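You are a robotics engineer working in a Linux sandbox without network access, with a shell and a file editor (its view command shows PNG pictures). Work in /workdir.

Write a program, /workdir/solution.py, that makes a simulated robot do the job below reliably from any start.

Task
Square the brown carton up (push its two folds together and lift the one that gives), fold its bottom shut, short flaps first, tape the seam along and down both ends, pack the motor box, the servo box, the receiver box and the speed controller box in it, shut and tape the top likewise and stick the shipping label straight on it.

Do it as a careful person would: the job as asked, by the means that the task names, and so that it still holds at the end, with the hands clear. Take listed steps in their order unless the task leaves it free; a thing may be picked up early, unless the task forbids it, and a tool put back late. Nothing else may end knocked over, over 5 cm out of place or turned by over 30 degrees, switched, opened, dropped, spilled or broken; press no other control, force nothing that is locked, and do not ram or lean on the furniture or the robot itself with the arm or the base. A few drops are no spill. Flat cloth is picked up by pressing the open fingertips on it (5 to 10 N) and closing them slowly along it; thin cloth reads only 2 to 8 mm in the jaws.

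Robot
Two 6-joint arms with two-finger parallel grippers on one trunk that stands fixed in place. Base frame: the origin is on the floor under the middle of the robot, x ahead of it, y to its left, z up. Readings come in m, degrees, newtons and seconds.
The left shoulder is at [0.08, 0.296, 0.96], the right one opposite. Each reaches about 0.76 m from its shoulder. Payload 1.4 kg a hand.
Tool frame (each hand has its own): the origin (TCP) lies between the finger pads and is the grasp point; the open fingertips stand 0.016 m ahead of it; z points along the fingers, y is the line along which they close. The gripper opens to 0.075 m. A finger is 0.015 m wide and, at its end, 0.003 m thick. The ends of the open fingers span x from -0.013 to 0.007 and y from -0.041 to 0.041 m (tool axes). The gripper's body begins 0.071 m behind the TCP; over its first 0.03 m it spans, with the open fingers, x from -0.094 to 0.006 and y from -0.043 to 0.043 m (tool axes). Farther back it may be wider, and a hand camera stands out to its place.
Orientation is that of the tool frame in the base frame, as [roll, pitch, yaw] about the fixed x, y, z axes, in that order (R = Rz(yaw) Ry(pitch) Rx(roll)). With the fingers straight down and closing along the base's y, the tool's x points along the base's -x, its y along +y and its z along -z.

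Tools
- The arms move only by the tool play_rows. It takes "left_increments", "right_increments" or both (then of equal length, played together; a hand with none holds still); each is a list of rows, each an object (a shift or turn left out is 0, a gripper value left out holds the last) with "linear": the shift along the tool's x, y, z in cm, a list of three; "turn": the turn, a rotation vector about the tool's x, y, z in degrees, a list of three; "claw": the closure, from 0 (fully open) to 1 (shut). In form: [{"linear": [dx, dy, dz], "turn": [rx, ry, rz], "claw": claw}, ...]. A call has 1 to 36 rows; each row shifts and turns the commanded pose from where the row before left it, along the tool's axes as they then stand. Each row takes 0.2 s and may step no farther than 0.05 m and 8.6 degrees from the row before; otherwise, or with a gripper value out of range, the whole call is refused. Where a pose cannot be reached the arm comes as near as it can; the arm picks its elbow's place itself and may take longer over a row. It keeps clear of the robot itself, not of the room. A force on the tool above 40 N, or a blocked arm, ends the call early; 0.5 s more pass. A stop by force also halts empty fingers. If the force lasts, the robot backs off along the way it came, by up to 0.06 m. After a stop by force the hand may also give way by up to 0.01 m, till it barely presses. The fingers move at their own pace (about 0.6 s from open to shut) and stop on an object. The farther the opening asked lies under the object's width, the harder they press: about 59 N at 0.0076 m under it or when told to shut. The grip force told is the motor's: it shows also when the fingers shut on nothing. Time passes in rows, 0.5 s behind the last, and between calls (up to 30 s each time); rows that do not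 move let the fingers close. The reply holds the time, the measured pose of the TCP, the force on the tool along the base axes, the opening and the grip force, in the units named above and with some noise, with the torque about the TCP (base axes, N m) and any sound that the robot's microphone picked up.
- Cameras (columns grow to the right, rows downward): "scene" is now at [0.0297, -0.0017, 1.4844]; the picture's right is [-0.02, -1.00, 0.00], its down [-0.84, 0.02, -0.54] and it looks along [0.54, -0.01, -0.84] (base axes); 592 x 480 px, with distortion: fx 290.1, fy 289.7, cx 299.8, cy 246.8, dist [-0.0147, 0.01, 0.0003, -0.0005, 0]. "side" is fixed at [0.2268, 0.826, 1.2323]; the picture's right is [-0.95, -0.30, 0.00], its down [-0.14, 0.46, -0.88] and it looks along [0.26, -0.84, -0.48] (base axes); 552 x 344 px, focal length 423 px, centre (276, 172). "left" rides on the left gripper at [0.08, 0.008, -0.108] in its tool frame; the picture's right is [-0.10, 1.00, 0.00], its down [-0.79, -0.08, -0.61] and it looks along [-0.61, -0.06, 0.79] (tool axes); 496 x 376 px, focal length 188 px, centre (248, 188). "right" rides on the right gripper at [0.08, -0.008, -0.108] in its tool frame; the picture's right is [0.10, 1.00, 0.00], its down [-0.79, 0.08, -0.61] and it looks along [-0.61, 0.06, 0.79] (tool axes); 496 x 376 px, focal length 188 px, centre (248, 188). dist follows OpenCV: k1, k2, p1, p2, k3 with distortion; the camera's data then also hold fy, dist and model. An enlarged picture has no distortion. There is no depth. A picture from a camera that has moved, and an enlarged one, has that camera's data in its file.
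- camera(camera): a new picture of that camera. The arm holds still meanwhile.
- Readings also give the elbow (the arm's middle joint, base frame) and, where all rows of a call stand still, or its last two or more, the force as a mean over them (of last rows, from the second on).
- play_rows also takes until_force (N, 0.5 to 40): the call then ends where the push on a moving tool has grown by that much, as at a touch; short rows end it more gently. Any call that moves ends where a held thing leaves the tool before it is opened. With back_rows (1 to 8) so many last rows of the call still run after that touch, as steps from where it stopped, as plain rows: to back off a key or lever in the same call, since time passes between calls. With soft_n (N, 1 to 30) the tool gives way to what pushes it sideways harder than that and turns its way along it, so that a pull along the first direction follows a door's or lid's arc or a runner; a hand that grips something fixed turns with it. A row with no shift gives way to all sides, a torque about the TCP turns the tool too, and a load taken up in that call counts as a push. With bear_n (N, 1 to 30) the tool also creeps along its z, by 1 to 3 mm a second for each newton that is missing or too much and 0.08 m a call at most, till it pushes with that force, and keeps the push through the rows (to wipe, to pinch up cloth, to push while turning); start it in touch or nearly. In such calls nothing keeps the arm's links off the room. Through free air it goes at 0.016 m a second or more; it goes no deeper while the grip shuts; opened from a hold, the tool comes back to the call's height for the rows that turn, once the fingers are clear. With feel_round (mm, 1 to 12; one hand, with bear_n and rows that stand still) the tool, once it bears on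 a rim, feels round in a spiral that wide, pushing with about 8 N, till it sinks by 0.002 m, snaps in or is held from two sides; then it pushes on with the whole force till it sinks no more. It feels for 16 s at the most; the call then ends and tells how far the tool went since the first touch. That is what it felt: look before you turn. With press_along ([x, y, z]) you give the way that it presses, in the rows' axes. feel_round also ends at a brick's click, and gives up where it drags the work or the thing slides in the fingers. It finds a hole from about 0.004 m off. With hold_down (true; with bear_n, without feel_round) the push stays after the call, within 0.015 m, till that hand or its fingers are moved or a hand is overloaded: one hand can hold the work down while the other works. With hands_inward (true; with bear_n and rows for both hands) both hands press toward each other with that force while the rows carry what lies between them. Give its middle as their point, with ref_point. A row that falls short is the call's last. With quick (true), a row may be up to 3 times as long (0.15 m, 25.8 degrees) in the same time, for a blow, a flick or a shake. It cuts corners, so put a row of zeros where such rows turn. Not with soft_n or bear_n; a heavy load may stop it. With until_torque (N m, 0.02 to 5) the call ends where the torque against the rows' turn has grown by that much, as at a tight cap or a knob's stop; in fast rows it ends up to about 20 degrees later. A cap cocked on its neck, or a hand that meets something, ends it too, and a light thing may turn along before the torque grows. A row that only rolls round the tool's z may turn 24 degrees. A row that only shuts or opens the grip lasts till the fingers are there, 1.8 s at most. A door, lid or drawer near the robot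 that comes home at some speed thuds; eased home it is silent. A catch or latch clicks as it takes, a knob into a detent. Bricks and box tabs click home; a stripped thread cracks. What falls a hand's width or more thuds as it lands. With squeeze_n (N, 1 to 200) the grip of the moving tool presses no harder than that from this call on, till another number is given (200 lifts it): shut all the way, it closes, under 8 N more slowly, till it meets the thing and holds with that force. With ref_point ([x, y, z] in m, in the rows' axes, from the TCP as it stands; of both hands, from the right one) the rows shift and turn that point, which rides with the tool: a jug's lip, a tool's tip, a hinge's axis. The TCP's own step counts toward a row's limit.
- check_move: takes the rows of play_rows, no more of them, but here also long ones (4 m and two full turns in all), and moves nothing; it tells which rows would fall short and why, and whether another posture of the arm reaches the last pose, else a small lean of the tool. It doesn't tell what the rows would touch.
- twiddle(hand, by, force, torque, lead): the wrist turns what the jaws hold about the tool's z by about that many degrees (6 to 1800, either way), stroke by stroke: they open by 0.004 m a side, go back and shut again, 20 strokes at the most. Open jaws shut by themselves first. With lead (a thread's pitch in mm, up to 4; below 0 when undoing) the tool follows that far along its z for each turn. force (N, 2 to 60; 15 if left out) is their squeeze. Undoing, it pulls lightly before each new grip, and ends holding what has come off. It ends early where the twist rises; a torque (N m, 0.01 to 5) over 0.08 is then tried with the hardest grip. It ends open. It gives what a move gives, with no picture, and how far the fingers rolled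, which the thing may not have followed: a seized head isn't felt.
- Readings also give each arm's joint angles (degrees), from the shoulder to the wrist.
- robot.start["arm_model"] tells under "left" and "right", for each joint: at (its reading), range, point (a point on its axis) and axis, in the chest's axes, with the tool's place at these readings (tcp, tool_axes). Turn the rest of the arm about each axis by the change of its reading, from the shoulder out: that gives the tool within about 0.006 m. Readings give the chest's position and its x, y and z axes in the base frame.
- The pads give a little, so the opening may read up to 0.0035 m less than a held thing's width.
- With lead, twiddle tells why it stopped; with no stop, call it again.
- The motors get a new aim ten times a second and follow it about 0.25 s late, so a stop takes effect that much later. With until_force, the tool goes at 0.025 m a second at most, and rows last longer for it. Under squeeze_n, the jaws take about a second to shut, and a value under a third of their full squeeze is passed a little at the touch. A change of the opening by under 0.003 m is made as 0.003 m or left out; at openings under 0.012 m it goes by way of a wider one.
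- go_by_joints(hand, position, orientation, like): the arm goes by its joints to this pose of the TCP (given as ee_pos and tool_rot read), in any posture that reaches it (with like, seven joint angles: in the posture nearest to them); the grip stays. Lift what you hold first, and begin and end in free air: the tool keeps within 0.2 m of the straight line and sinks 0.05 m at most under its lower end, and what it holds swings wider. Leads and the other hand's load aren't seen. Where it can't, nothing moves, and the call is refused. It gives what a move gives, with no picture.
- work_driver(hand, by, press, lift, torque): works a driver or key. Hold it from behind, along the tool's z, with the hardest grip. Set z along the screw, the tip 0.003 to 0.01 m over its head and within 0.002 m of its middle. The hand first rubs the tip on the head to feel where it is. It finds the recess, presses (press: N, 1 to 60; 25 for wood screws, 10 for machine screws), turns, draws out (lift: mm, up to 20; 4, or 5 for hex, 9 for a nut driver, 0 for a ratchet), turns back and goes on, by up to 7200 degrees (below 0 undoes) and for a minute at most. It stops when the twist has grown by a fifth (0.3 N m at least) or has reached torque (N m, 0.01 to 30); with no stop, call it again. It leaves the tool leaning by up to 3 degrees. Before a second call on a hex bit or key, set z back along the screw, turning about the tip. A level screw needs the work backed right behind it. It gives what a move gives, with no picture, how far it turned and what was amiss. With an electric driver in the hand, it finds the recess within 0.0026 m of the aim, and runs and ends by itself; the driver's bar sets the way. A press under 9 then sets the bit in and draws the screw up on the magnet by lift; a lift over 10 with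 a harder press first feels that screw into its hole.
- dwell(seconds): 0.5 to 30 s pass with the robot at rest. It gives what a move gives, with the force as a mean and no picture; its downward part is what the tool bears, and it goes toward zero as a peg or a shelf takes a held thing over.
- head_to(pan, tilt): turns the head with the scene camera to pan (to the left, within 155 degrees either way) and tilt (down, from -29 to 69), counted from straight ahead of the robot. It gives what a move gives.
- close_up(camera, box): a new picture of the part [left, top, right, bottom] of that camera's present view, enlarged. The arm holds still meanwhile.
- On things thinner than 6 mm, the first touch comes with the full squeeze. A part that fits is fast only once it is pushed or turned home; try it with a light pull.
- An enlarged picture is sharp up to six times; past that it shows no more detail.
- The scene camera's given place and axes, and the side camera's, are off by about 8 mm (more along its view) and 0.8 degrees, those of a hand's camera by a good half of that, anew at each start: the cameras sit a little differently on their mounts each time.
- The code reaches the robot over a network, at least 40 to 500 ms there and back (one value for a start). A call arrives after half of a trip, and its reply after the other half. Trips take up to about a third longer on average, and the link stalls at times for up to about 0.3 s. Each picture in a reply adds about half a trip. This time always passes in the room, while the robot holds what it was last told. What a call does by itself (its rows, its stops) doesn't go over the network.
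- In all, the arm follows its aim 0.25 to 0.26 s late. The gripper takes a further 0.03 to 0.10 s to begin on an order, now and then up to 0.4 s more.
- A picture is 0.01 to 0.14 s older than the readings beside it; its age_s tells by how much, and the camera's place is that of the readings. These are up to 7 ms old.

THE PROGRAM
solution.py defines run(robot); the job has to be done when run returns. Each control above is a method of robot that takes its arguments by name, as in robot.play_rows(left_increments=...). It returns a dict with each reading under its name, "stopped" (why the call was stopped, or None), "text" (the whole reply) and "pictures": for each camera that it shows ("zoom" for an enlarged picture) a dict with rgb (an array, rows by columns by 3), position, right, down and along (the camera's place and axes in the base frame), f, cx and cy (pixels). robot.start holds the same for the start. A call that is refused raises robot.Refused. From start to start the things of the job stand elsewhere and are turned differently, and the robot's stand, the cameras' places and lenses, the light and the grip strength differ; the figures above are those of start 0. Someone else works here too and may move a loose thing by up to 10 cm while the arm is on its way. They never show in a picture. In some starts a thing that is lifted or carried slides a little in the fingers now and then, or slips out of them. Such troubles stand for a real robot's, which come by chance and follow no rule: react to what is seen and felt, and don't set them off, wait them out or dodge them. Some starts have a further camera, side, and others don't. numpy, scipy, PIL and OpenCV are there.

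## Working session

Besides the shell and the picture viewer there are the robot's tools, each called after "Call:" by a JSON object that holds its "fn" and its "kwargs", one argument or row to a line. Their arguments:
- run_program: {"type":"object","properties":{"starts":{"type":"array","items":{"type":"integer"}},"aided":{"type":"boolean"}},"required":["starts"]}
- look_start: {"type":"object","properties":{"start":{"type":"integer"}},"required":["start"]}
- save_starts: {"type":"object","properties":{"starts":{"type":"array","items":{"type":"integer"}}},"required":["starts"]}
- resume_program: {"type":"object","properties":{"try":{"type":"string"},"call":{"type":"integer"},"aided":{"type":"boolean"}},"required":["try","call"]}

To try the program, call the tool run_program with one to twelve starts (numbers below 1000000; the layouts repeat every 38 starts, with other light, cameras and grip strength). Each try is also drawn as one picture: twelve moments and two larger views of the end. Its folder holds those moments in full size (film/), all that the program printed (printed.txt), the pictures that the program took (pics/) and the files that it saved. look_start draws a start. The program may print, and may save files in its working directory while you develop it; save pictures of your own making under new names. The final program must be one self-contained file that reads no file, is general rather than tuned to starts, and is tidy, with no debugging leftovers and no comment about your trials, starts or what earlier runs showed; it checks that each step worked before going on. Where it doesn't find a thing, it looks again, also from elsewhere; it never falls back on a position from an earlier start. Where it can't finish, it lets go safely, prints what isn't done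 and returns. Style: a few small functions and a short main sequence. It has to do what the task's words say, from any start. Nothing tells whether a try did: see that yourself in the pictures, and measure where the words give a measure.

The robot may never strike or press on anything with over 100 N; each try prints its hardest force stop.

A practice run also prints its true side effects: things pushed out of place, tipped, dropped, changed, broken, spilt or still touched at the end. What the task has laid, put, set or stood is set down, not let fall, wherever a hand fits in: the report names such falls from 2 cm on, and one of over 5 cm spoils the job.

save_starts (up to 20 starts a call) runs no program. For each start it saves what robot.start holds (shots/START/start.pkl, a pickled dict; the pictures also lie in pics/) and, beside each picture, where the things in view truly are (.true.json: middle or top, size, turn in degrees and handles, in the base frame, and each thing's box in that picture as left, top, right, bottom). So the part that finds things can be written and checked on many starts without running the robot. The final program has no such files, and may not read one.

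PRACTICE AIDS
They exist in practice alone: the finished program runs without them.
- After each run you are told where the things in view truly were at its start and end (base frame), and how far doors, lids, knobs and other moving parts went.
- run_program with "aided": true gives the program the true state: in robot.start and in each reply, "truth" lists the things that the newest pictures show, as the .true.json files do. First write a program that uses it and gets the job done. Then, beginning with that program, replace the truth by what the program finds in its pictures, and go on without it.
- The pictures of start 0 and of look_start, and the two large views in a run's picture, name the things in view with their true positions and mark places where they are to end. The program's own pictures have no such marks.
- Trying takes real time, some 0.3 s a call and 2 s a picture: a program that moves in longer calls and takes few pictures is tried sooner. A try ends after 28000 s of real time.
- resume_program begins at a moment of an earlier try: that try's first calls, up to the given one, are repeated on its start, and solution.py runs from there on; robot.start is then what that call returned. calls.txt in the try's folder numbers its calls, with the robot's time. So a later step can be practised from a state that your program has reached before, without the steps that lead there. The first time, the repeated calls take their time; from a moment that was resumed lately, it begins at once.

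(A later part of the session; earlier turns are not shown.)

```bash
cd /workdir && cat src/see.py src/carton.py
```

```text
def project(pic, points):
    d = np.atleast_2d(points) - pic["position"]
    return np.stack([d @ pic["right"], d @ pic["down"]], axis=-1) * pic["f"] / np.maximum(d @ pic["along"], 1e-3)[..., None] + (pic["cx"], pic["cy"])


def cast(pic, pixels, height, normal=Z):
    """Where the rays through pixels meet a plane."""
    uv = (np.atleast_2d(pixels) - (pic["cx"], pic["cy"])) / pic["f"]
    rays = pic["along"] + uv[:, :1] * pic["right"] + uv[:, 1:] * pic["down"]
    return pic["position"] + rays * ((height - pic["position"] @ normal) / (rays @ normal))[:, None]


def pixel_size(pic, place):
    return (place - pic["position"]) @ pic["along"] / pic["f"]


def frame_round(pic, place, half):
    """The part of a picture (left, top, right, bottom) that shows this much to each side of a place."""
    size, middle = vec(*pic["rgb"].shape[1::-1]), project(pic, place)[0]
    reach = half / pixel_size(pic, place) * vec(1, 0.85)
    return np.r_[np.clip(middle - reach, 0, size - 16), np.clip(middle + reach, 16, size)].astype(int)


def cropped(pic, place, half):
    left, top, right, bottom = frame_round(pic, place, half)
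    return dict(pic, cx=pic["cx"] - left, cy=pic["cy"] - top, **{key: pic[key][top:bottom, left:right] for key in ("rgb", "shown")})


def colours(rgb):
    """Hue in degrees, saturation and brightness."""
    return np.moveaxis(cv2.cvtColor(cv2.GaussianBlur(rgb.astype(np.float32) / 255, (0, 0), 0.7), cv2.COLOR_RGB2HSV), -1, 0)


def cleaned(mask, close, cut):
    mask = cv2.morphologyEx(mask.astype(np.uint8), cv2.MORPH_CLOSE, cv2.getStructuringElement(cv2.MORPH_ELLIPSE, (int(close) | 1,) * 2))
    return cv2.morphologyEx(mask, cv2.MORPH_OPEN, cv2.getStructuringElement(cv2.MORPH_ELLIPSE, (int(cut) | 1,) * 2))


def outlines(mask, least):
    """Convex outlines of a mask's patches of at least so many pixels, the largest first."""
    found = sorted(cv2.findContours(mask, cv2.RETR_EXTERNAL, cv2.CHAIN_APPROX_SIMPLE)[0], key=cv2.contourArea, reverse=True)
    return [cv2.convexHull(c)[:, 0] + 0.5 for c in found[:5] if cv2.contourArea(c) > least]


def coloured(pic, hue, spread, least):
    h, s, v = colours(pic["rgb"])
    return cleaned(cleaned((np.abs(wrap(h - hue)) < spread) & (s > least) & (v > 0.1), 1, 3), 5, 3)


def covered(pic, corners):
    """The mask of what the hull of these corners covers."""
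    return cv2.fillConvexPoly(np.zeros_like(pic["shown"]), cv2.convexHull(np.int32(16 * (corners - 0.5))), 1, cv2.LINE_8, 4) * pic["shown"]


def overlap(pic, panels, outline):
    """How well a convex thing's panels and a patch's outline cover each other, from 0 to 1."""
    corners = np.concatenate([panels[:, 0] + i * panels[:, 1] + j * panels[:, 2] for i in (-1, 1) for j in (-1, 1)])
    thing, patch = covered(pic, project(pic, corners)), covered(pic, outline)
    return (thing & patch).sum() / max((thing | patch).sum(), 1)


class Edges:
    """A picture's edges by direction, to which things made of flat panels (middle and two half sides) are fitted."""

    def __init__(self, pic, place):
        self.pic, mm = pic, 0.001 / pixel_size(pic, place)

        def blurred(image, width):
            return cv2.GaussianBlur(image, (0, 0), max(width * mm, 0.6))
        logs = np.log(blurred(pic["rgb"].astype(np.float32), 0.9) + 15) @ np.float32([(0, 0, 1.5), (1, -2, -1.5), (0, 2, 0)])
        down, right = np.gradient((logs - blurred(logs, 4)) * np.float32(mm), axis=(0, 1))
        a, b = (down * down - right * right).sum(axis=2), (2 * down * right).sum(axis=2)
        scale = cv2.dilate(np.hypot(a, b), np.ones((int(5 * mm) | 1,) * 2)) + E0 ** 2
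        lines = [np.float32(np.maximum(a * cosd(2 * t) - b * sind(2 * t), 0) / scale) for t in range(0, 180, 15)]
        shown = cv2.erode(pic["shown"], np.ones((3, 3)))
        self.maps = [np.array([(np.hypot(1, width) * (blurred(m, width) - blurred(m, 9)) - G0) * shown for m in lines], np.float32) for width in (3.2, 1.7, 0.8)]

    def samples(self, panels, step=0.01):
        """Points on the panels' visible edges, and the piece of edge that each stands for."""
        middles, u, v = np.moveaxis(panels, 1, 0)
        starts, sides = np.concatenate([middles - u - v, middles - u + v] + [middles - u - v, middles + u - v]), 2 * np.concatenate([u, u, v, v])
        counts = np.ceil(np.linalg.norm(sides, axis=1) / step - 1e-6).astype(int)
        pieces = np.repeat(sides / counts[:, None], counts, axis=0)
        points = np.repeat(starts, counts, axis=0) + pieces * np.concatenate([np.arange(n) + 0.5 for n in counts])[:, None]
        normals, rays = np.cross(u, v), self.pic["position"] - points
        rays /= np.linalg.norm(rays, axis=1)[:, None]
        depth = ((middles * normals).sum(axis=1) - points @ normals.T) / (rays @ normals.T + 1e-12)
        inside = [np.abs(points @ w.T + depth * (rays @ w.T) - (middles * w).sum(axis=1)) < (w * w).sum(axis=1) for w in (u, v)]
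        seen = ~((depth > 0.0015) & inside[0] & inside[1]).any(axis=1)
        return points[seen], pieces[seen]

    def support(self, points, pieces, level, shifts=np.zeros((1, 3))):
        """The length of edge that the picture bears out, less what it does not, for each shift."""
        run = project(self.pic, points + pieces) - project(self.pic, points)
        way = np.rint(np.degrees(np.arctan2(run[:, 1], run[:, 0])) / 15).astype(int) % 12
        u, v = np.moveaxis(project(self.pic, points + shifts[:, None]).astype(int), -1, 0)
        maps = self.maps[level]
        inside = (u >= 0) & (u < maps.shape[2]) & (v >= 0) & (v < maps.shape[1])
        return (maps[way, v * inside, u * inside] * inside) @ np.linalg.norm(run, axis=1) * pixel_size(self.pic, points[0])

    def slide(self, shape, x, reach, step, yaws, level):
        """Poses near x (place, yaw, further values) with their support, the best first."""
        line = np.arange(-int(reach / step), int(reach / step) + 1) * step
        shifts = np.stack(np.meshgrid(line, line, 0), axis=-1).reshape(-1, 3)
        found = []
        for yaw in yaws:
            turned = np.r_[x[:2], x[2] + yaw, x[3:]]
            scores = self.support(*self.samples(shape(turned), (0.02, 0.01, 0.006)[level]), level, shifts)
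            found.append((scores.max(), np.r_[x[:2] + shifts[scores.argmax(), :2], turned[2:]]))
        return sorted(found, key=lambda f: -f[0])

    def fit(self, shape, x, reach, turn, free=()):
        """The values that fit shape(x) best, and the share of its edges that is borne out. free: index and trial values."""
        grain = np.degrees(0.014 / np.linalg.norm(np.ptp(self.samples(shape(x))[0], axis=0)))
        found = []
        for _, x in self.slide(shape, x, reach, 0.005, np.arange(-turn, turn + grain, grain), 0)[:3]:
            for level, step in ((1, 0.0025), (1, 0.0015), (2, 0.0007)):
                for index, values in free:
                    trials = [np.r_[x[:index], value, x[index + 1:]] for value in values if level == 1 or abs(value - x[index]) < 6]
                    x = max(trials, key=lambda t: self.support(*self.samples(shape(t)), level))
                score, x = self.slide(shape, x, 3.1 * step, step, np.linspace(-1, 1, 7) * grain * step / 0.0025, level)[0]
            found.append((score, x))
        score, x = max(found, key=lambda f: f[0])
        return x, score / np.linalg.norm(self.samples(shape(x))[1], axis=1).sum()


def faces(middle, axes, half):
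    """A block's six panels."""
    sides = (axes * half).T
    return np.array([(middle + k * sides[i], sides[i - 1], sides[i - 2]) for i in range(3) for k in (-1, 1)])


def spot_table(pic):
    """The table's front, right and left edges, and the block that the instruction card takes up."""
    xs, ys = np.arange(0.14, 0.95, 0.004), np.arange(-0.7, 0.85, 0.004)
    uv = project(pic, np.stack(np.meshgrid(xs, ys, TABLE, indexing="ij"), axis=-1)[:, :, 0]).astype(np.float32) - 0.5
    h, s, v = colours(cv2.remap(pic["rgb"], uv, None, cv2.INTER_LINEAR))
    wood = (np.abs(h - 38) < 18) & (s > 0.22)
    light = np.median(v[wood & (v > 0.3)])
    wood = cleaned(wood & (v > 0.55 * light), 3, 9)
    front = np.median(xs[wood[:, np.abs(ys - 0.1) < 0.4].argmax(axis=0)])
    rows = wood[(xs > front + 0.02) & (xs < front + 0.25)]
    right, left = np.percentile(ys[rows.argmax(axis=1)], 40), np.percentile(ys[::-1][rows[:, ::-1].argmax(axis=1)], 60)
    paper = cleaned((s < 0.2) & (v > 0.75 * light) & (xs > front + 0.3)[:, None] & (ys > right), 3, 5)
    for outline in outlines(paper, 1500)[:1]:
        hull = np.column_stack([xs[0] + 0.004 * outline[:, 1], ys[0] + 0.004 * outline[:, 0], 0 * outline[:, 0]])
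        hull = hull[np.argsort(hull[:, 1])]
        yaw = min(np.arange(-25, 26.0), key=lambda t: -(hull - hull.mean(axis=0)).dot(rot(Z, t)[:, 0]).min())
        axes = rot(Z, yaw)
        local = hull @ axes
        foot = local[local[:, 0] < local[:, 0].min() + 0.03]
        middle = axes @ vec(foot[:, 0].min() + 0.075, (foot[:, 1].min() + foot[:, 1].max()) / 2, TABLE + 0.115)
        return (front, right, left), (middle, axes, vec(0.08, np.ptp(foot[:, 1]) / 2 + 0.01, 0.115))


def spot_box(pic, name, floor=TABLE):
    """A box as a block, its x axis along the longer level side, whichever face it lies on."""
    half, colour = BOXES[name]
    mask, found = coloured(pic, *colour), [(0.06, None)]
    for outline in outlines(mask, 60):
        middle = cast(pic, (outline.min(axis=0) + outline.max(axis=0)) / 2, floor + half[2])[0]
        if not 0.0012 < cv2.contourArea(np.float32(outline)) * pixel_size(pic, middle) ** 2 < 0.011:
            continue
        edges = Edges(cropped(pic, middle, 0.09), middle)
        for order, doubt in (((0, 1, 2), 1), ((0, 2, 1), 0.8), ((1, 2, 0), 0.8)):
            sizes = vec(*half)[list(order)]

            def block(x):
                return vec(x[0], x[1], floor + sizes[2]), rot(Z, x[2]), sizes
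            x, share = edges.fit(lambda x: faces(*block(x)), vec(*middle[:2], 0), 0.016, 90)
            found.append((doubt * share * overlap(pic, faces(*block(x)), outline), block(x)))
    return max(found, key=lambda f: f[0])[1]


def spot_label(pic, height=FEEDER_TOP):
    """The label's middle and its axes, x along its length and away from the robot."""
    _, s, v = colours(pic["rgb"])
    mm = 0.001 / pixel_size(pic, cast(pic, vec(*v.shape[::-1]) / 2, height)[0])
    white = cleaned((s < 0.2) & (v > 0.6 * np.percentile(v * (s < 0.2), 99.7)), 7 * mm, 14 * mm)
    for outline in outlines(white, 3000 * mm * mm):
        middle = cast(pic, (outline.min(axis=0) + outline.max(axis=0)) / 2, height)[0]

        def sheet(x):
            return np.array([(vec(x[0], x[1], height), *(rot(Z, x[2]) * LABEL).T[:2])])
        x, share = Edges(cropped(pic, middle, 0.11), middle).fit(sheet, vec(*middle[:2], 0), 0.016, 90)
        if overlap(pic, sheet(x), outline) > 0.75:
            return sheet(x)[0, 0], rot(Z, wrap(x[2], 180))


def spot_gun(pic):
    """The roller's place and the axes of the tape gun as it lies on its side, from its red hub and handle."""
    red = coloured(pic, 0, 13, 0.4)
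    for outline in outlines(red, 100):
        rim = np.float32(cast(pic, outline, TABLE + 0.058)[:, :2] * 1000)
        hub, radius = cv2.minEnclosingCircle(rim)
        hub = vec(hub[0] / 1000, hub[1] / 1000, TABLE + 0.029)
        spokes = cast(pic, np.argwhere(red)[:, ::-1] + 0.5, hub[2]) - hub
        handle = spokes[np.abs(np.linalg.norm(spokes, axis=1) - 0.15) < 0.022]
        if abs(radius - 35) < 4 and cv2.contourArea(rim) > 2.7 * radius ** 2 and len(handle) * pixel_size(pic, hub) ** 2 > 0.0005:
            axes = rot(Z, heading(-np.median(handle, axis=0)) - 10.8)
            return hub - axes @ HUB_PLACE, axes


def spot_fingertips(pic, pose, gap, reach):
    """The pixels of the two fingertips, dark against the table, within this many millimetres of where the pose has them."""
    rgb = cv2.GaussianBlur(pic["rgb"], (0, 0), 0.8).astype(np.float32)
    dark = np.clip((200 - 3 * rgb.max(axis=2) + 2 * rgb.min(axis=2)) / 80, 0, 1)
    mm = 0.001 / pixel_size(pic, pose[0])
    r, n, slack = int(20 * mm), int(reach * mm), int(2.5 * mm)
    tips, scores = [], []
    for side in (-1, 1):
        uv = project(pic, pose[0] + ((FINGER + gap / 2 * Y) * (1, side, 1)) @ pose[1].T)
        tip = uv[:4].mean(axis=0)
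        shape = cv2.fillConvexPoly(np.zeros((2 * r + 1,) * 2, np.uint8), cv2.convexHull(np.int32(16 * (uv - tip + r))), 255, cv2.LINE_AA, 4)
        near = np.exp(-(np.hypot(*np.mgrid[-r:r + 1, -r:r + 1]) / 0.7 / np.linalg.norm(uv[4:].mean(axis=0) - tip)) ** 4)
        rim = np.float32((shape - cv2.GaussianBlur(np.float32(shape), (0, 0), 1.5 * mm)) * near)
        rim /= np.where(rim > 0, rim[rim > 0].sum(), -rim[rim < 0].sum())
        scores.append(cv2.matchTemplate(cv2.getRectSubPix(dark, (2 * (r + n) + 1,) * 2, tuple(tip - 0.5)), rim, cv2.TM_CCORR))
        tips.append(tip)
    grid = np.stack(np.meshgrid(*[np.arange(-n, n + 1)] * 2), axis=-1)
    both = grid.reshape(-1, 2)[sum(cv2.dilate(score, np.ones((2 * slack + 1,) * 2)) for score in scores).argmax()]
    scores = [score * (np.abs(grid - both).max(axis=-1) <= slack) for score in scores]
    if min(score.max() for score in scores) > 0.45:
        return np.array([tip + np.average(grid, (0, 1), np.maximum(score - 0.93 * score.max(), 0)) for tip, score in zip(tips, scores)])


def carton_axes(yaw, roll):
    """Columns: along the seam, toward the bottom end, and across. Roll 0 lies with the bottom end to the seam's left."""
    return rot(Z, yaw) @ rot(X, roll)


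def carton_panels(x, roll):
    """The four walls, the four bottom flaps and the four top flaps, long ones first, for place, yaw, shear and flap angles."""
    s, u, w = carton_axes(x[2], roll).T
    d = sind(x[3]) * w - cosd(x[3]) * s
    middle = vec(x[0], x[1], TABLE + {90: 0.1265, 270: 0.0525}.get(roll, 0.0035 + 0.075 * sind(x[3])))
    sides = [(k * 0.075 * d, s, 0.105, k * w, 0.0505) for k in (-1, 1)] + [(k * 0.105 * s, d, 0.075, k * np.cross(u, d), 0.047) for k in (-1, 1)]
    walls = [(middle + m + 0.00175 * out, half * t, high * u) for m, t, half, out, high in sides]
    flaps = []
    for (end, (m, t, half, out, high)), angle in zip(itertools.product((1, -1), sides), x[4:]):
        leaf = 0.0378 * (end * u * cosd(angle) - out * sind(angle))
        flaps.append((middle + m + 0.00175 * out + end * high * u + leaf, (half - 0.003) * t, leaf))
    return np.array(walls + flaps)
```

```bash
cd /workdir && cat src/rig.py src/look.py src/steps.py src/harness.py
```

```text
def between(a, b, t):
    return a[0] + (b[0] - a[0]) * t, a[1] @ Rotation.from_rotvec(t * turn_of(a[1].T @ b[1]), degrees=True).as_matrix()


def jacobian(hand, q, point):
    """How a point of the tool (in tool axes) shifts for each joint's turn, in metres a radian."""
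    def place(q):
        p, R = pose_at(hand, q)
        return p + R @ point
    return np.column_stack([place(q + 0.01 * d) - place(q) for d in np.eye(6)]) / np.radians(0.01)


def nudged(hand, pose, by):
    """A pose after the joints have turned by so many degrees."""
    q = joints_for(hand, *pose)
    p, R = pose_at(hand, q + by)
    return pose[0] + p - pose_at(hand, q)[0], R


def loaded(hand, pose, force, point=TIP):
    """The aim that leaves the soft arm at this pose while it pushes with this force."""
    if not np.any(force):
        return pose
    return nudged(hand, pose, np.degrees(jacobian(hand, joints_for(hand, *pose), point).T @ force / STIFFNESS))


def at(place, R, point=TIP):
    """The tool pose that brings a point of the tool to a place."""
    return place - R @ point, R


def up(pose, by):
    return pose[0] + by * Z, pose[1]


def sag(hand, q):
    """How far the links give under their own weight, as degrees in each joint."""
    (elbow, _), (knuckle, _), (wrist, _), (p, R) = links(hand, q + np.vstack([np.zeros(6), 0.01 * np.eye(6)]))
    energy = (5.9 * (p + R @ vec(-0.035, 0, -0.1)) + 4.4 * wrist + 9.8 * knuckle + 11.8 * elbow)[:, 2]
    return FLEX * (energy[1:] - energy[0]) / np.radians(0.01)


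def true_pose(hand, q, error):
    """Where the tool is for a posture (with its sag), given the joints' zero errors and the arm's shift in millimetres."""
    p, R = pose_at(hand, q + error[:6])
    return p + error[6:] / 1000, R


def remounted(pic, error, read=(np.zeros(3), LEVEL), true=(np.zeros(3), LEVEL)):
    """A picture whose camera is corrected for the error of its mount (degrees, millimetres) and of the hand that bears it."""
    turn = true[1] @ Rotation.from_rotvec(error[:3], degrees=True).as_matrix() @ read[1].T
    position = true[0] + true[1] @ (read[1].T @ (vec(*pic["position"]) - read[0]) + error[3:] / 1000)
    return dict(pic, position=position, **{key: turn @ pic[key] for key in ("right", "down", "along")})


class Rig:
    """The robot, with its poses and pictures corrected by the calibration, and what it knows of the things round it."""

    def __init__(self, robot):
        self.robot, self.reply, self.view = robot, robot.start, None
        self.error = {hand: np.zeros(9) for hand in HANDS}
        self.mount = {camera: np.zeros(6) for camera in HANDS + ("scene",)}
        self.sent = {hand: self.read(hand) for hand in HANDS}
        self.seen, self.things, self.load = {}, {"table": [TABLE_BLOCK]}, {hand: () for hand in HANDS}
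        self.edges = self.carton = self.roll = None
        self.weight = {hand: (0.0, TIP) for hand in HANDS}

    def read(self, hand):
        return vec(*self.reply[hand + "_ee_pos"]), Rotation.from_euler("xyz", self.reply[hand + "_tool_rot"], degrees=True).as_matrix()

    def posture(self, hand, pose):
        q = joints_for(hand, *pose)
        return q + sag(hand, q)

    def joints(self, hand, pose):
        """The joint readings (and the sag) that go with a true pose."""
        return joints_for(hand, pose[0] - self.error[hand][6:] / 1000, pose[1]) - self.error[hand][:6]

    def pose(self, hand):
        return true_pose(hand, self.posture(hand, self.read(hand)), self.error[hand])

    def aim(self, hand):
        pose = true_pose(hand, self.posture(hand, self.sent[hand]), self.error[hand])
        return loaded(hand, pose, -self.weight[hand][0] * Z, self.weight[hand][1])

    def order(self, hand, pose):
        q = self.joints(hand, loaded(hand, pose, self.weight[hand][0] * Z, self.weight[hand][1]))
        if margin(q) < -5:
            raise Trouble("the %s hand cannot reach %s" % (hand, pose[0].round(2)))
        return pose_at(hand, q - sag(hand, q))

    def tip(self, hand):
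        p, R = self.pose(hand)
        return p + R @ TIP

    def force(self, hand):
        return vec(*self.reply[hand + "_contact_force"])

    def gap(self, hand):
        return self.reply[hand + "_finger_gap"]

    def move(self, ways, step=0.035, turn=7.0, claw=None, **options):
        """Leads one or both hands through way points, in step with each other. Tells whether it ran to the end."""
        count = max(len(way) for way in ways.values())
        ways = {hand: [self.sent[hand]] + [self.order(hand, way[min(k, len(way) - 1)]) for k in range(count)] for hand, way in ways.items()}
        poses = {hand: [] for hand in ways}
        for k in range(count):
            rows = int(np.ceil(max([1.0] + [max(np.linalg.norm(w[k + 1][0] - w[k][0]) / step,
                                                np.linalg.norm(turn_of(w[k][1].T @ w[k + 1][1])) / turn) for w in ways.values()])))
            for hand, w in ways.items():
                poses[hand] += [between(w[k], w[k + 1], (i + 1) / rows) for i in range(rows)]
        for first in range(0, len(poses[hand]), 36):
            call = {}
            for hand in ways:
                call[hand + "_increments"] = rows = []
                for p, R in poses[hand][first:first + 36]:
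                    p0, R0 = self.sent[hand]
                    rows.append({"linear": (100 * R0.T @ (p - p0)).tolist(), "turn": turn_of(R0.T @ R).tolist()})
                    if claw is not None:
                        rows[-1]["claw"] = float(claw)
                    self.sent[hand] = p, R
            self.reply = self.robot.play_rows(**call, **options)
            if self.reply["stopped"] or "out of reach" in self.reply["text"]:
                self.sent.update({hand: self.read(hand) for hand in (HANDS if self.reply["stopped"] else ways)})
                return False
        return True

    def settle(self, goals):
        """Makes up for what the joints' friction has left of the way to a pose in free air."""
        return self.move({hand: [nudged(hand, self.aim(hand), self.joints(hand, goal) - self.joints(hand, self.pose(hand)))] for hand, goal in goals.items()})

    def grip(self, hand, opening, **options):
        return self.move({hand: [self.aim(hand)]}, claw=1 - opening / OPEN, **options)

    def balls(self, hand, q=None, gap=None):
        q = self.joints(hand, self.pose(hand)) if q is None else q
        balls = arm_balls(hand, q + self.error[hand][:6], self.gap(hand) if gap is None else gap, self.load[hand])
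        return balls + np.r_[self.error[hand][6:] / 1000, 0]

    def room(self, hand, gap=None, but=()):
        """A function that tells how much room the arm has in given postures, with all else as it stands now."""
        other = self.balls(OTHER[hand])[0] + (0, 0, 0, 0.012)
        blocks = FIXED + [block for name, parts in self.things.items() if name not in but for block in parts]
        return lambda q: clearance(self.balls(hand, q, gap), blocks, None if OTHER[hand] in but else other)

    def ease(self, hand, poses, gap=None, but=()):
        """The least room that the arm has in these poses, a degree to a joint's limit counting as 4 mm."""
        postures = np.array([self.joints(hand, pose) for pose in poses])
        spare = 0.004 * margin(postures)
        return spare if spare < 0 else min(spare, self.room(hand, gap, but)(postures).min())

    def route(self, hand, goal, gap=None):
        self.order(hand, goal)
        way = find_route(self.joints(hand, self.aim(hand)), self.joints(hand, goal), self.room(hand, max(self.gap(hand), gap or 0)))
        return [true_pose(hand, q, self.error[hand]) for a, b in zip(way, way[1:]) for q in stride(a, b, 6.0)[1:]]

    def travel(self, hand, goal, then=(), opening=None):
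        """Takes a hand through free air to a pose, and straight on through further ones."""
        claw = None if opening is None else 1 - opening / OPEN
        way = self.route(hand, goal, opening) + list(then)
        if not self.move({hand: way}, step=0.045, turn=8.0, claw=claw):
            raise Trouble("the %s arm was stopped on its way" % hand)
        if np.linalg.norm(self.pose(hand)[0] - way[-1][0]) > 0.007:
            self.sent[hand] = self.order(hand, self.pose(hand))
            self.move({hand: way[-1:]})

    def picture(self, camera, place=None, half=None):
        """A new picture, enlarged round a place if one is given, with a mask of what the arms leave to be seen."""
        if place is None:
            pic = self.robot.camera(camera=camera)["pictures"][camera]
        else:
            box = frame_round(self.view if camera == "scene" else self.picture(camera), place, half)
            pic = self.robot.close_up(camera=camera, box=box.tolist())["pictures"]["zoom"]
        pic = remounted(pic, self.mount[camera], *([] if camera == "scene" else [self.read(camera), self.pose(camera)]))
        pic["shown"] = np.ones(pic["rgb"].shape[:2], np.uint8)
        for ball in np.concatenate([self.balls(hand)[0] for hand in HANDS]):
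            if pixel_size(pic, ball[:3]) * pic["f"] > 0.04 + ball[3]:
                cv2.circle(pic["shown"], np.int32(project(pic, ball[:3])[0]).tolist(), int((ball[3] + 0.003) / pixel_size(pic, ball[:3])), 0, -1)
        return pic


def panel_block(panel):
    middle, u, v = panel
    return middle, np.column_stack([unit(u), unit(v), unit(np.cross(u, v))]), vec(np.linalg.norm(u), np.linalg.norm(v), 0.002)


def note(rig, name, found):
    """Remembers where a thing is, and the blocks that the arms must keep out of."""
    rig.seen[name] = found
    if name == "tape gun":
        rig.things[name] = [(found[0] + found[1] @ middle, found[1], half) for middle, half in GUN_BLOCKS]
    elif name == "label":
        rig.things["feeder"] = [(found[0] + found[1] @ vec(0.015, 0, -0.037), found[1], vec(0.073, 0.06, 0.039))]
    else:
        rig.things[name] = [found]
    return found


def park(rig, hands=HANDS):
    for hand in hands:
        if np.abs(joints_for(hand, *rig.pose(hand)) - AWAY).max() > 8:
            rig.travel(hand, pose_at(hand, AWAY))


def table_views(rig):
    park(rig)
    return [rig.picture("scene", vec(0.5, y, TABLE), 0.34) for y in (-0.22, 0.1, 0.45)]


def other_views(rig):
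    """Pictures of the whole table, from the head and then from each hand."""
    yield from table_views(rig)
    for hand, y in itertools.product(HANDS, (0.35, 0.1)):
        rig.travel(hand, (vec(0.3, y * SIDE[hand], 1.02), rot(Y, -20) @ rot(Z, 180 * 0) @ DOWN))
        pic = rig.picture(hand)
        park(rig)
        yield pic


def find(rig, name, pictures=None):
    """Looks for the gun, the label or a box: in the pictures given or where it was last, and then elsewhere."""
    spot = {"tape gun": spot_gun, "label": spot_label}.get(name, lambda pic: spot_box(pic, name))
    if pictures is None:
        pictures = [rig.picture("scene", rig.things.get(name, [rig.seen[name]])[0][0], 0.24 if name == "tape gun" else 0.16)]
    for pic in itertools.chain(pictures, other_views(rig)):
        found = spot(pic)
        if found is not None:
            return note(rig, name, found)
    raise Trouble("the %s is not to be seen" % name)


def note_carton(rig, x, roll):
    rig.carton, rig.roll = x, roll
    rig.things["carton"] = [panel_block(panel) for panel in carton_panels(x, roll)]


def survey(rig):
    pictures = table_views(rig)
    rig.edges, card = spot_table(rig.picture("scene", vec(0.5, 0.1, TABLE), 0.8))
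    for name in ("tape gun", "label", *BOXES):
        find(rig, name, pictures)
    middle = vec(0.47, 0.1, TABLE)
    x, share = Edges(pictures[1], middle).fit(lambda x: carton_panels(x, 0), np.r_[middle[:2], 90, 2, np.zeros(8)], 0.17, 180)
    note_carton(rig, x, 0)
    rig.things["card"] = [card]
    rig.things.pop("unknown", None)


def fingertip_misfit(pic, pose, gap, pixels):
    """In millimetres."""
    tips = pose[0] + ((FINGER[:4].mean(axis=0) + gap / 2 * Y) * [(1, -1, 1), (1, 1, 1)]) @ pose[1].T
    return ((project(pic, tips) - pixels) * 1000 * pixel_size(pic, pose[0])).ravel()


def show_fingers(rig, hand):
    """Shows the open fingers to the head camera in many postures, and sets the hand's own camera by them."""
    sightings = []
    for posture in SHOWN:
        rig.travel(hand, pose_at(hand, vec(*posture)), opening=OPEN)
        pose, gap = rig.pose(hand), rig.gap(hand)
        pic = rig.picture("scene", pose[0], 0.11)
        pixels = spot_fingertips(pic, pose, gap, 36)
        if pixels is not None:
            sightings.append((hand, rig.posture(hand, rig.read(hand)), pic, gap, pixels))
        if not rig.mount[hand].any():
            own = rig.picture(hand, pose[0] + pose[1] @ TIP, 0.065)
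            pixels = spot_fingertips(own, pose, gap, 14)
            if pixels is not None:
                rig.mount[hand] = least_squares(lambda e: np.r_[fingertip_misfit(remounted(own, e, pose, pose), pose, gap, pixels) / 0.3,
                                                                e / CAMERA_DOUBT * 2], np.zeros(6)).x
    park(rig, [hand])
    if len(sightings) < 7:
        raise Trouble("the %s fingers are not to be seen" % hand)
    return sightings


def adjust(rig, sightings, touches):
    """Fits the head camera's place and the arms' errors to the fingertips seen and the table felt."""
    def misfit(x):
        error = dict(zip(HANDS, x[6:].reshape(2, 9)))
        seen = [fingertip_misfit(remounted(pic, x[:6]), true_pose(hand, q, error[hand]), *rest) for hand, q, pic, *rest in sightings]
        felt = [1000 * (lowest(true_pose(hand, q, error[hand])) - height) for hand, q, height in touches]
        return np.r_[np.ravel(seen) / 0.6, np.ravel(felt) / 0.6, x / np.r_[CAMERA_DOUBT, ARM_DOUBT, ARM_DOUBT]]
    x = least_squares(misfit, np.zeros(24), method="lm").x
    x = least_squares(misfit, x, loss="soft_l1", f_scale=2, max_nfev=8).x
    rig.mount["scene"], rig.error = x[:6], dict(zip(HANDS, x[6:].reshape(2, 9)))


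def lowest(pose):
    """The height of the lowest corner of the shut fingertips."""
    return pose[0][2] + (np.vstack([FINGER[:4], FINGER[:4] * (1, -1, 1)]) @ pose[1][2]).min()


def table_spots(rig, wish, edge=0.04):
    """Places on the table, the nearest to a wish first."""
    front, right, left = rig.edges
    spots = np.array(list(itertools.product(np.arange(front + edge, 0.66, 0.015), np.arange(right + edge, left - edge, 0.015), [TABLE])))
    return spots[np.argsort(np.linalg.norm(spots[:, :2] - wish[:2], axis=1))]


def feel_down(rig, hand, pose, first):
    """Lowers the hand in small steps from so far over a pose till it bears on something. Tells how far the arm has given."""
    rig.move({hand: [up(pose, first)]})
    idle = rig.force(hand)[2]
    for height in np.arange(first - 0.0025, -0.026, -0.0025):
        rig.move({hand: [up(pose, height)]})
        if rig.force(hand)[2] > idle + 8:
            return 0.0012 * (rig.force(hand)[2] - idle) * np.sum((pose[0][:2] - (0.06, 0.3 * SIDE[hand])) ** 2)
    raise Trouble("the table is not to be felt")


def touch_table(rig, hand, wish):
    """Sets the shut fingertips lightly on a free spot of the table. Tells the posture and the height that it stands for."""
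    for spot in table_spots(rig, wish):
        pose = at(spot, rot(Z, heading(spot - vec(0.06, 0.3 * SIDE[hand], 0))) @ rot(Y, -120 * max(wish[0] - 0.4, 0)) @ DOWN)
        if rig.ease(hand, [pose, up(pose, 0.05)], 0, ["table"]) > 0.03:
            rig.travel(hand, up(pose, 0.05), opening=0)
            give = feel_down(rig, hand, pose, 0.018)
            touch = hand, rig.posture(hand, rig.read(hand)), TABLE - give
            rig.move({hand: [up(pose, 0.05)]})
            return [touch]
    return []


def calibrate(rig):
    rig.reply = rig.robot.head_to(pan=10, tilt=55)
    rig.things["unknown"] = UNKNOWN
    park(rig)
    rig.view = rig.picture("scene")
    sightings = [sighting for hand in HANDS for sighting in show_fingers(rig, hand)]
    adjust(rig, sightings, [])
    survey(rig)
    touches = []
    for hand in HANDS:
        touches += touch_table(rig, hand, vec(0.3, 0.33 * SIDE[hand])) + touch_table(rig, hand, vec(0.58, 0.15 * SIDE[hand]))
        park(rig, [hand])
    adjust(rig, sightings, touches)
    survey(rig)
STEPS=[calibrate]


# ---------------- development only ----------------
import pickle, glob, traceback, time, os
np.set_printoptions(precision=4, suppress=True, linewidth=200, legacy='1.25')
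class H: calls = 0; album = []; truth = {}; fresh = {}; tag = ''; logs = {}; verbose = False
class Spy:
    def __init__(s, robot): s.robot, s.start, s.Refused = robot, robot.start, robot.Refused
    def __getattr__(s, name):
        def call(**kw):
            H.calls += 1
            r = getattr(s.robot, name)(**kw)
            if r.get('pictures'):
                H.fresh = {t['name']: t for t in r.get('truth') or []}; H.truth.update(H.fresh)
            elif 'clock' in r:
                H.clock = r['clock']
                extra = [l[:130] for l in r['text'].split('\n') if l and not l.startswith(('left_', 'right_', 'chest', 'head', 'clock', 'left joints', 'right joints', 'stops so far', 'hardest press'))]
                if extra: print('   #%d' % H.calls, H.tag, *extra)
            return r
        return call
def say(*a): print('   #%d' % H.calls, *[np.round(x, 4) if isinstance(x, (float, np.ndarray)) else x for x in a])
_picture = Rig.picture
def picture(rig, camera, place=None, half=None):
    pic = _picture(rig, camera, place, half)
    H.album.append(dict(tag=H.tag, call=H.calls, camera=camera, truth=H.fresh, pic=dict(pic, rgb=cv2.imencode('.jpg', pic['rgb'][..., ::-1], [1, 97])[1], shown=cv2.imencode('.png', pic['shown'])[1])))
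    return pic
Rig.picture = picture
def spy_on(name, report):
    f = globals()[name]
    def g(*a, **k):
        r = f(*a, **k); report(r, *a, **k); return r
    globals()[name] = g
def r_note(r, rig, name, found):
    t = H.truth.get({'tape gun': 'red tape gun', 'label': 'shipping label'}.get(name, name))
    p = found[0] - (found[1] @ vec(0.1415, -0.0505, 0) if name == 'tape gun' else 0)
    if H.verbose or t and np.linalg.norm(p - t['centre']) > 0.005 and H.tag != 'calibrate':
        say('note', name, p, t and (1000 * (p - t['centre'])).round(), t and round(wrap(heading(found[1][:, 0]) - t['yaw'] - 90 * (name == 'label'), 180)))
spy_on('note', r_note)
spy_on('adjust', lambda r, rig, s, t: H.logs.update(sightings=[(h, q, dict(p, rgb=None, shown=None), g, u) for h, q, p, g, u in s], touches=t, error=rig.error, mount=rig.mount))
def snapshot(rig, k):
    pickle.dump(dict(step=k, calls=H.calls, rig={a: b for a, b in rig.__dict__.items() if a not in ('robot', 'reply', 'view')}, view=dict(rig.view, rgb=np.zeros(rig.view['rgb'].shape, bool)), truth=H.truth), open('snap%02d.pkl' % k, 'wb'))
def run(robot):
    spy = Spy(robot); first = 0
    if 'RESUME' in globals():
        if 'left_ee_pos' not in robot.start: robot.start.update(spy.dwell(seconds=0.5))
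        snap = pickle.load(open(glob.glob('/workdir/runs/%03d_start%d/snap%02d.pkl' % RESUME)[0], 'rb'))
        rig = Rig(spy); rig.__dict__.update(snap['rig']); rig.view = snap['view']; first = snap['step']; H.calls += snap['calls']; H.truth = snap['truth']
    else: rig = Rig(spy)
    try:
        for k, step in list(enumerate(STEPS))[first:globals().get('LAST', 99)]:
            H.tag = step.__name__; t0 = time.process_time(); step(rig); snapshot(rig, k + 1)
            print('== %d %s done: call %d, clock %d, cpu %d' % (k + 1, H.tag, H.calls, H.clock, time.process_time() - t0))
    except Exception:
        print('FAILED in', H.tag, 'call', H.calls, ' | '.join(l.strip() for l in traceback.format_exc().split('\n')[-12:] if 'line' in l or 'Trouble' in l or 'Error' in l or 'Refused' in l).replace('File "/workdir/solution.py", ', ''))
    pickle.dump((H.album, H.logs), open('album.pkl', 'wb'))
```

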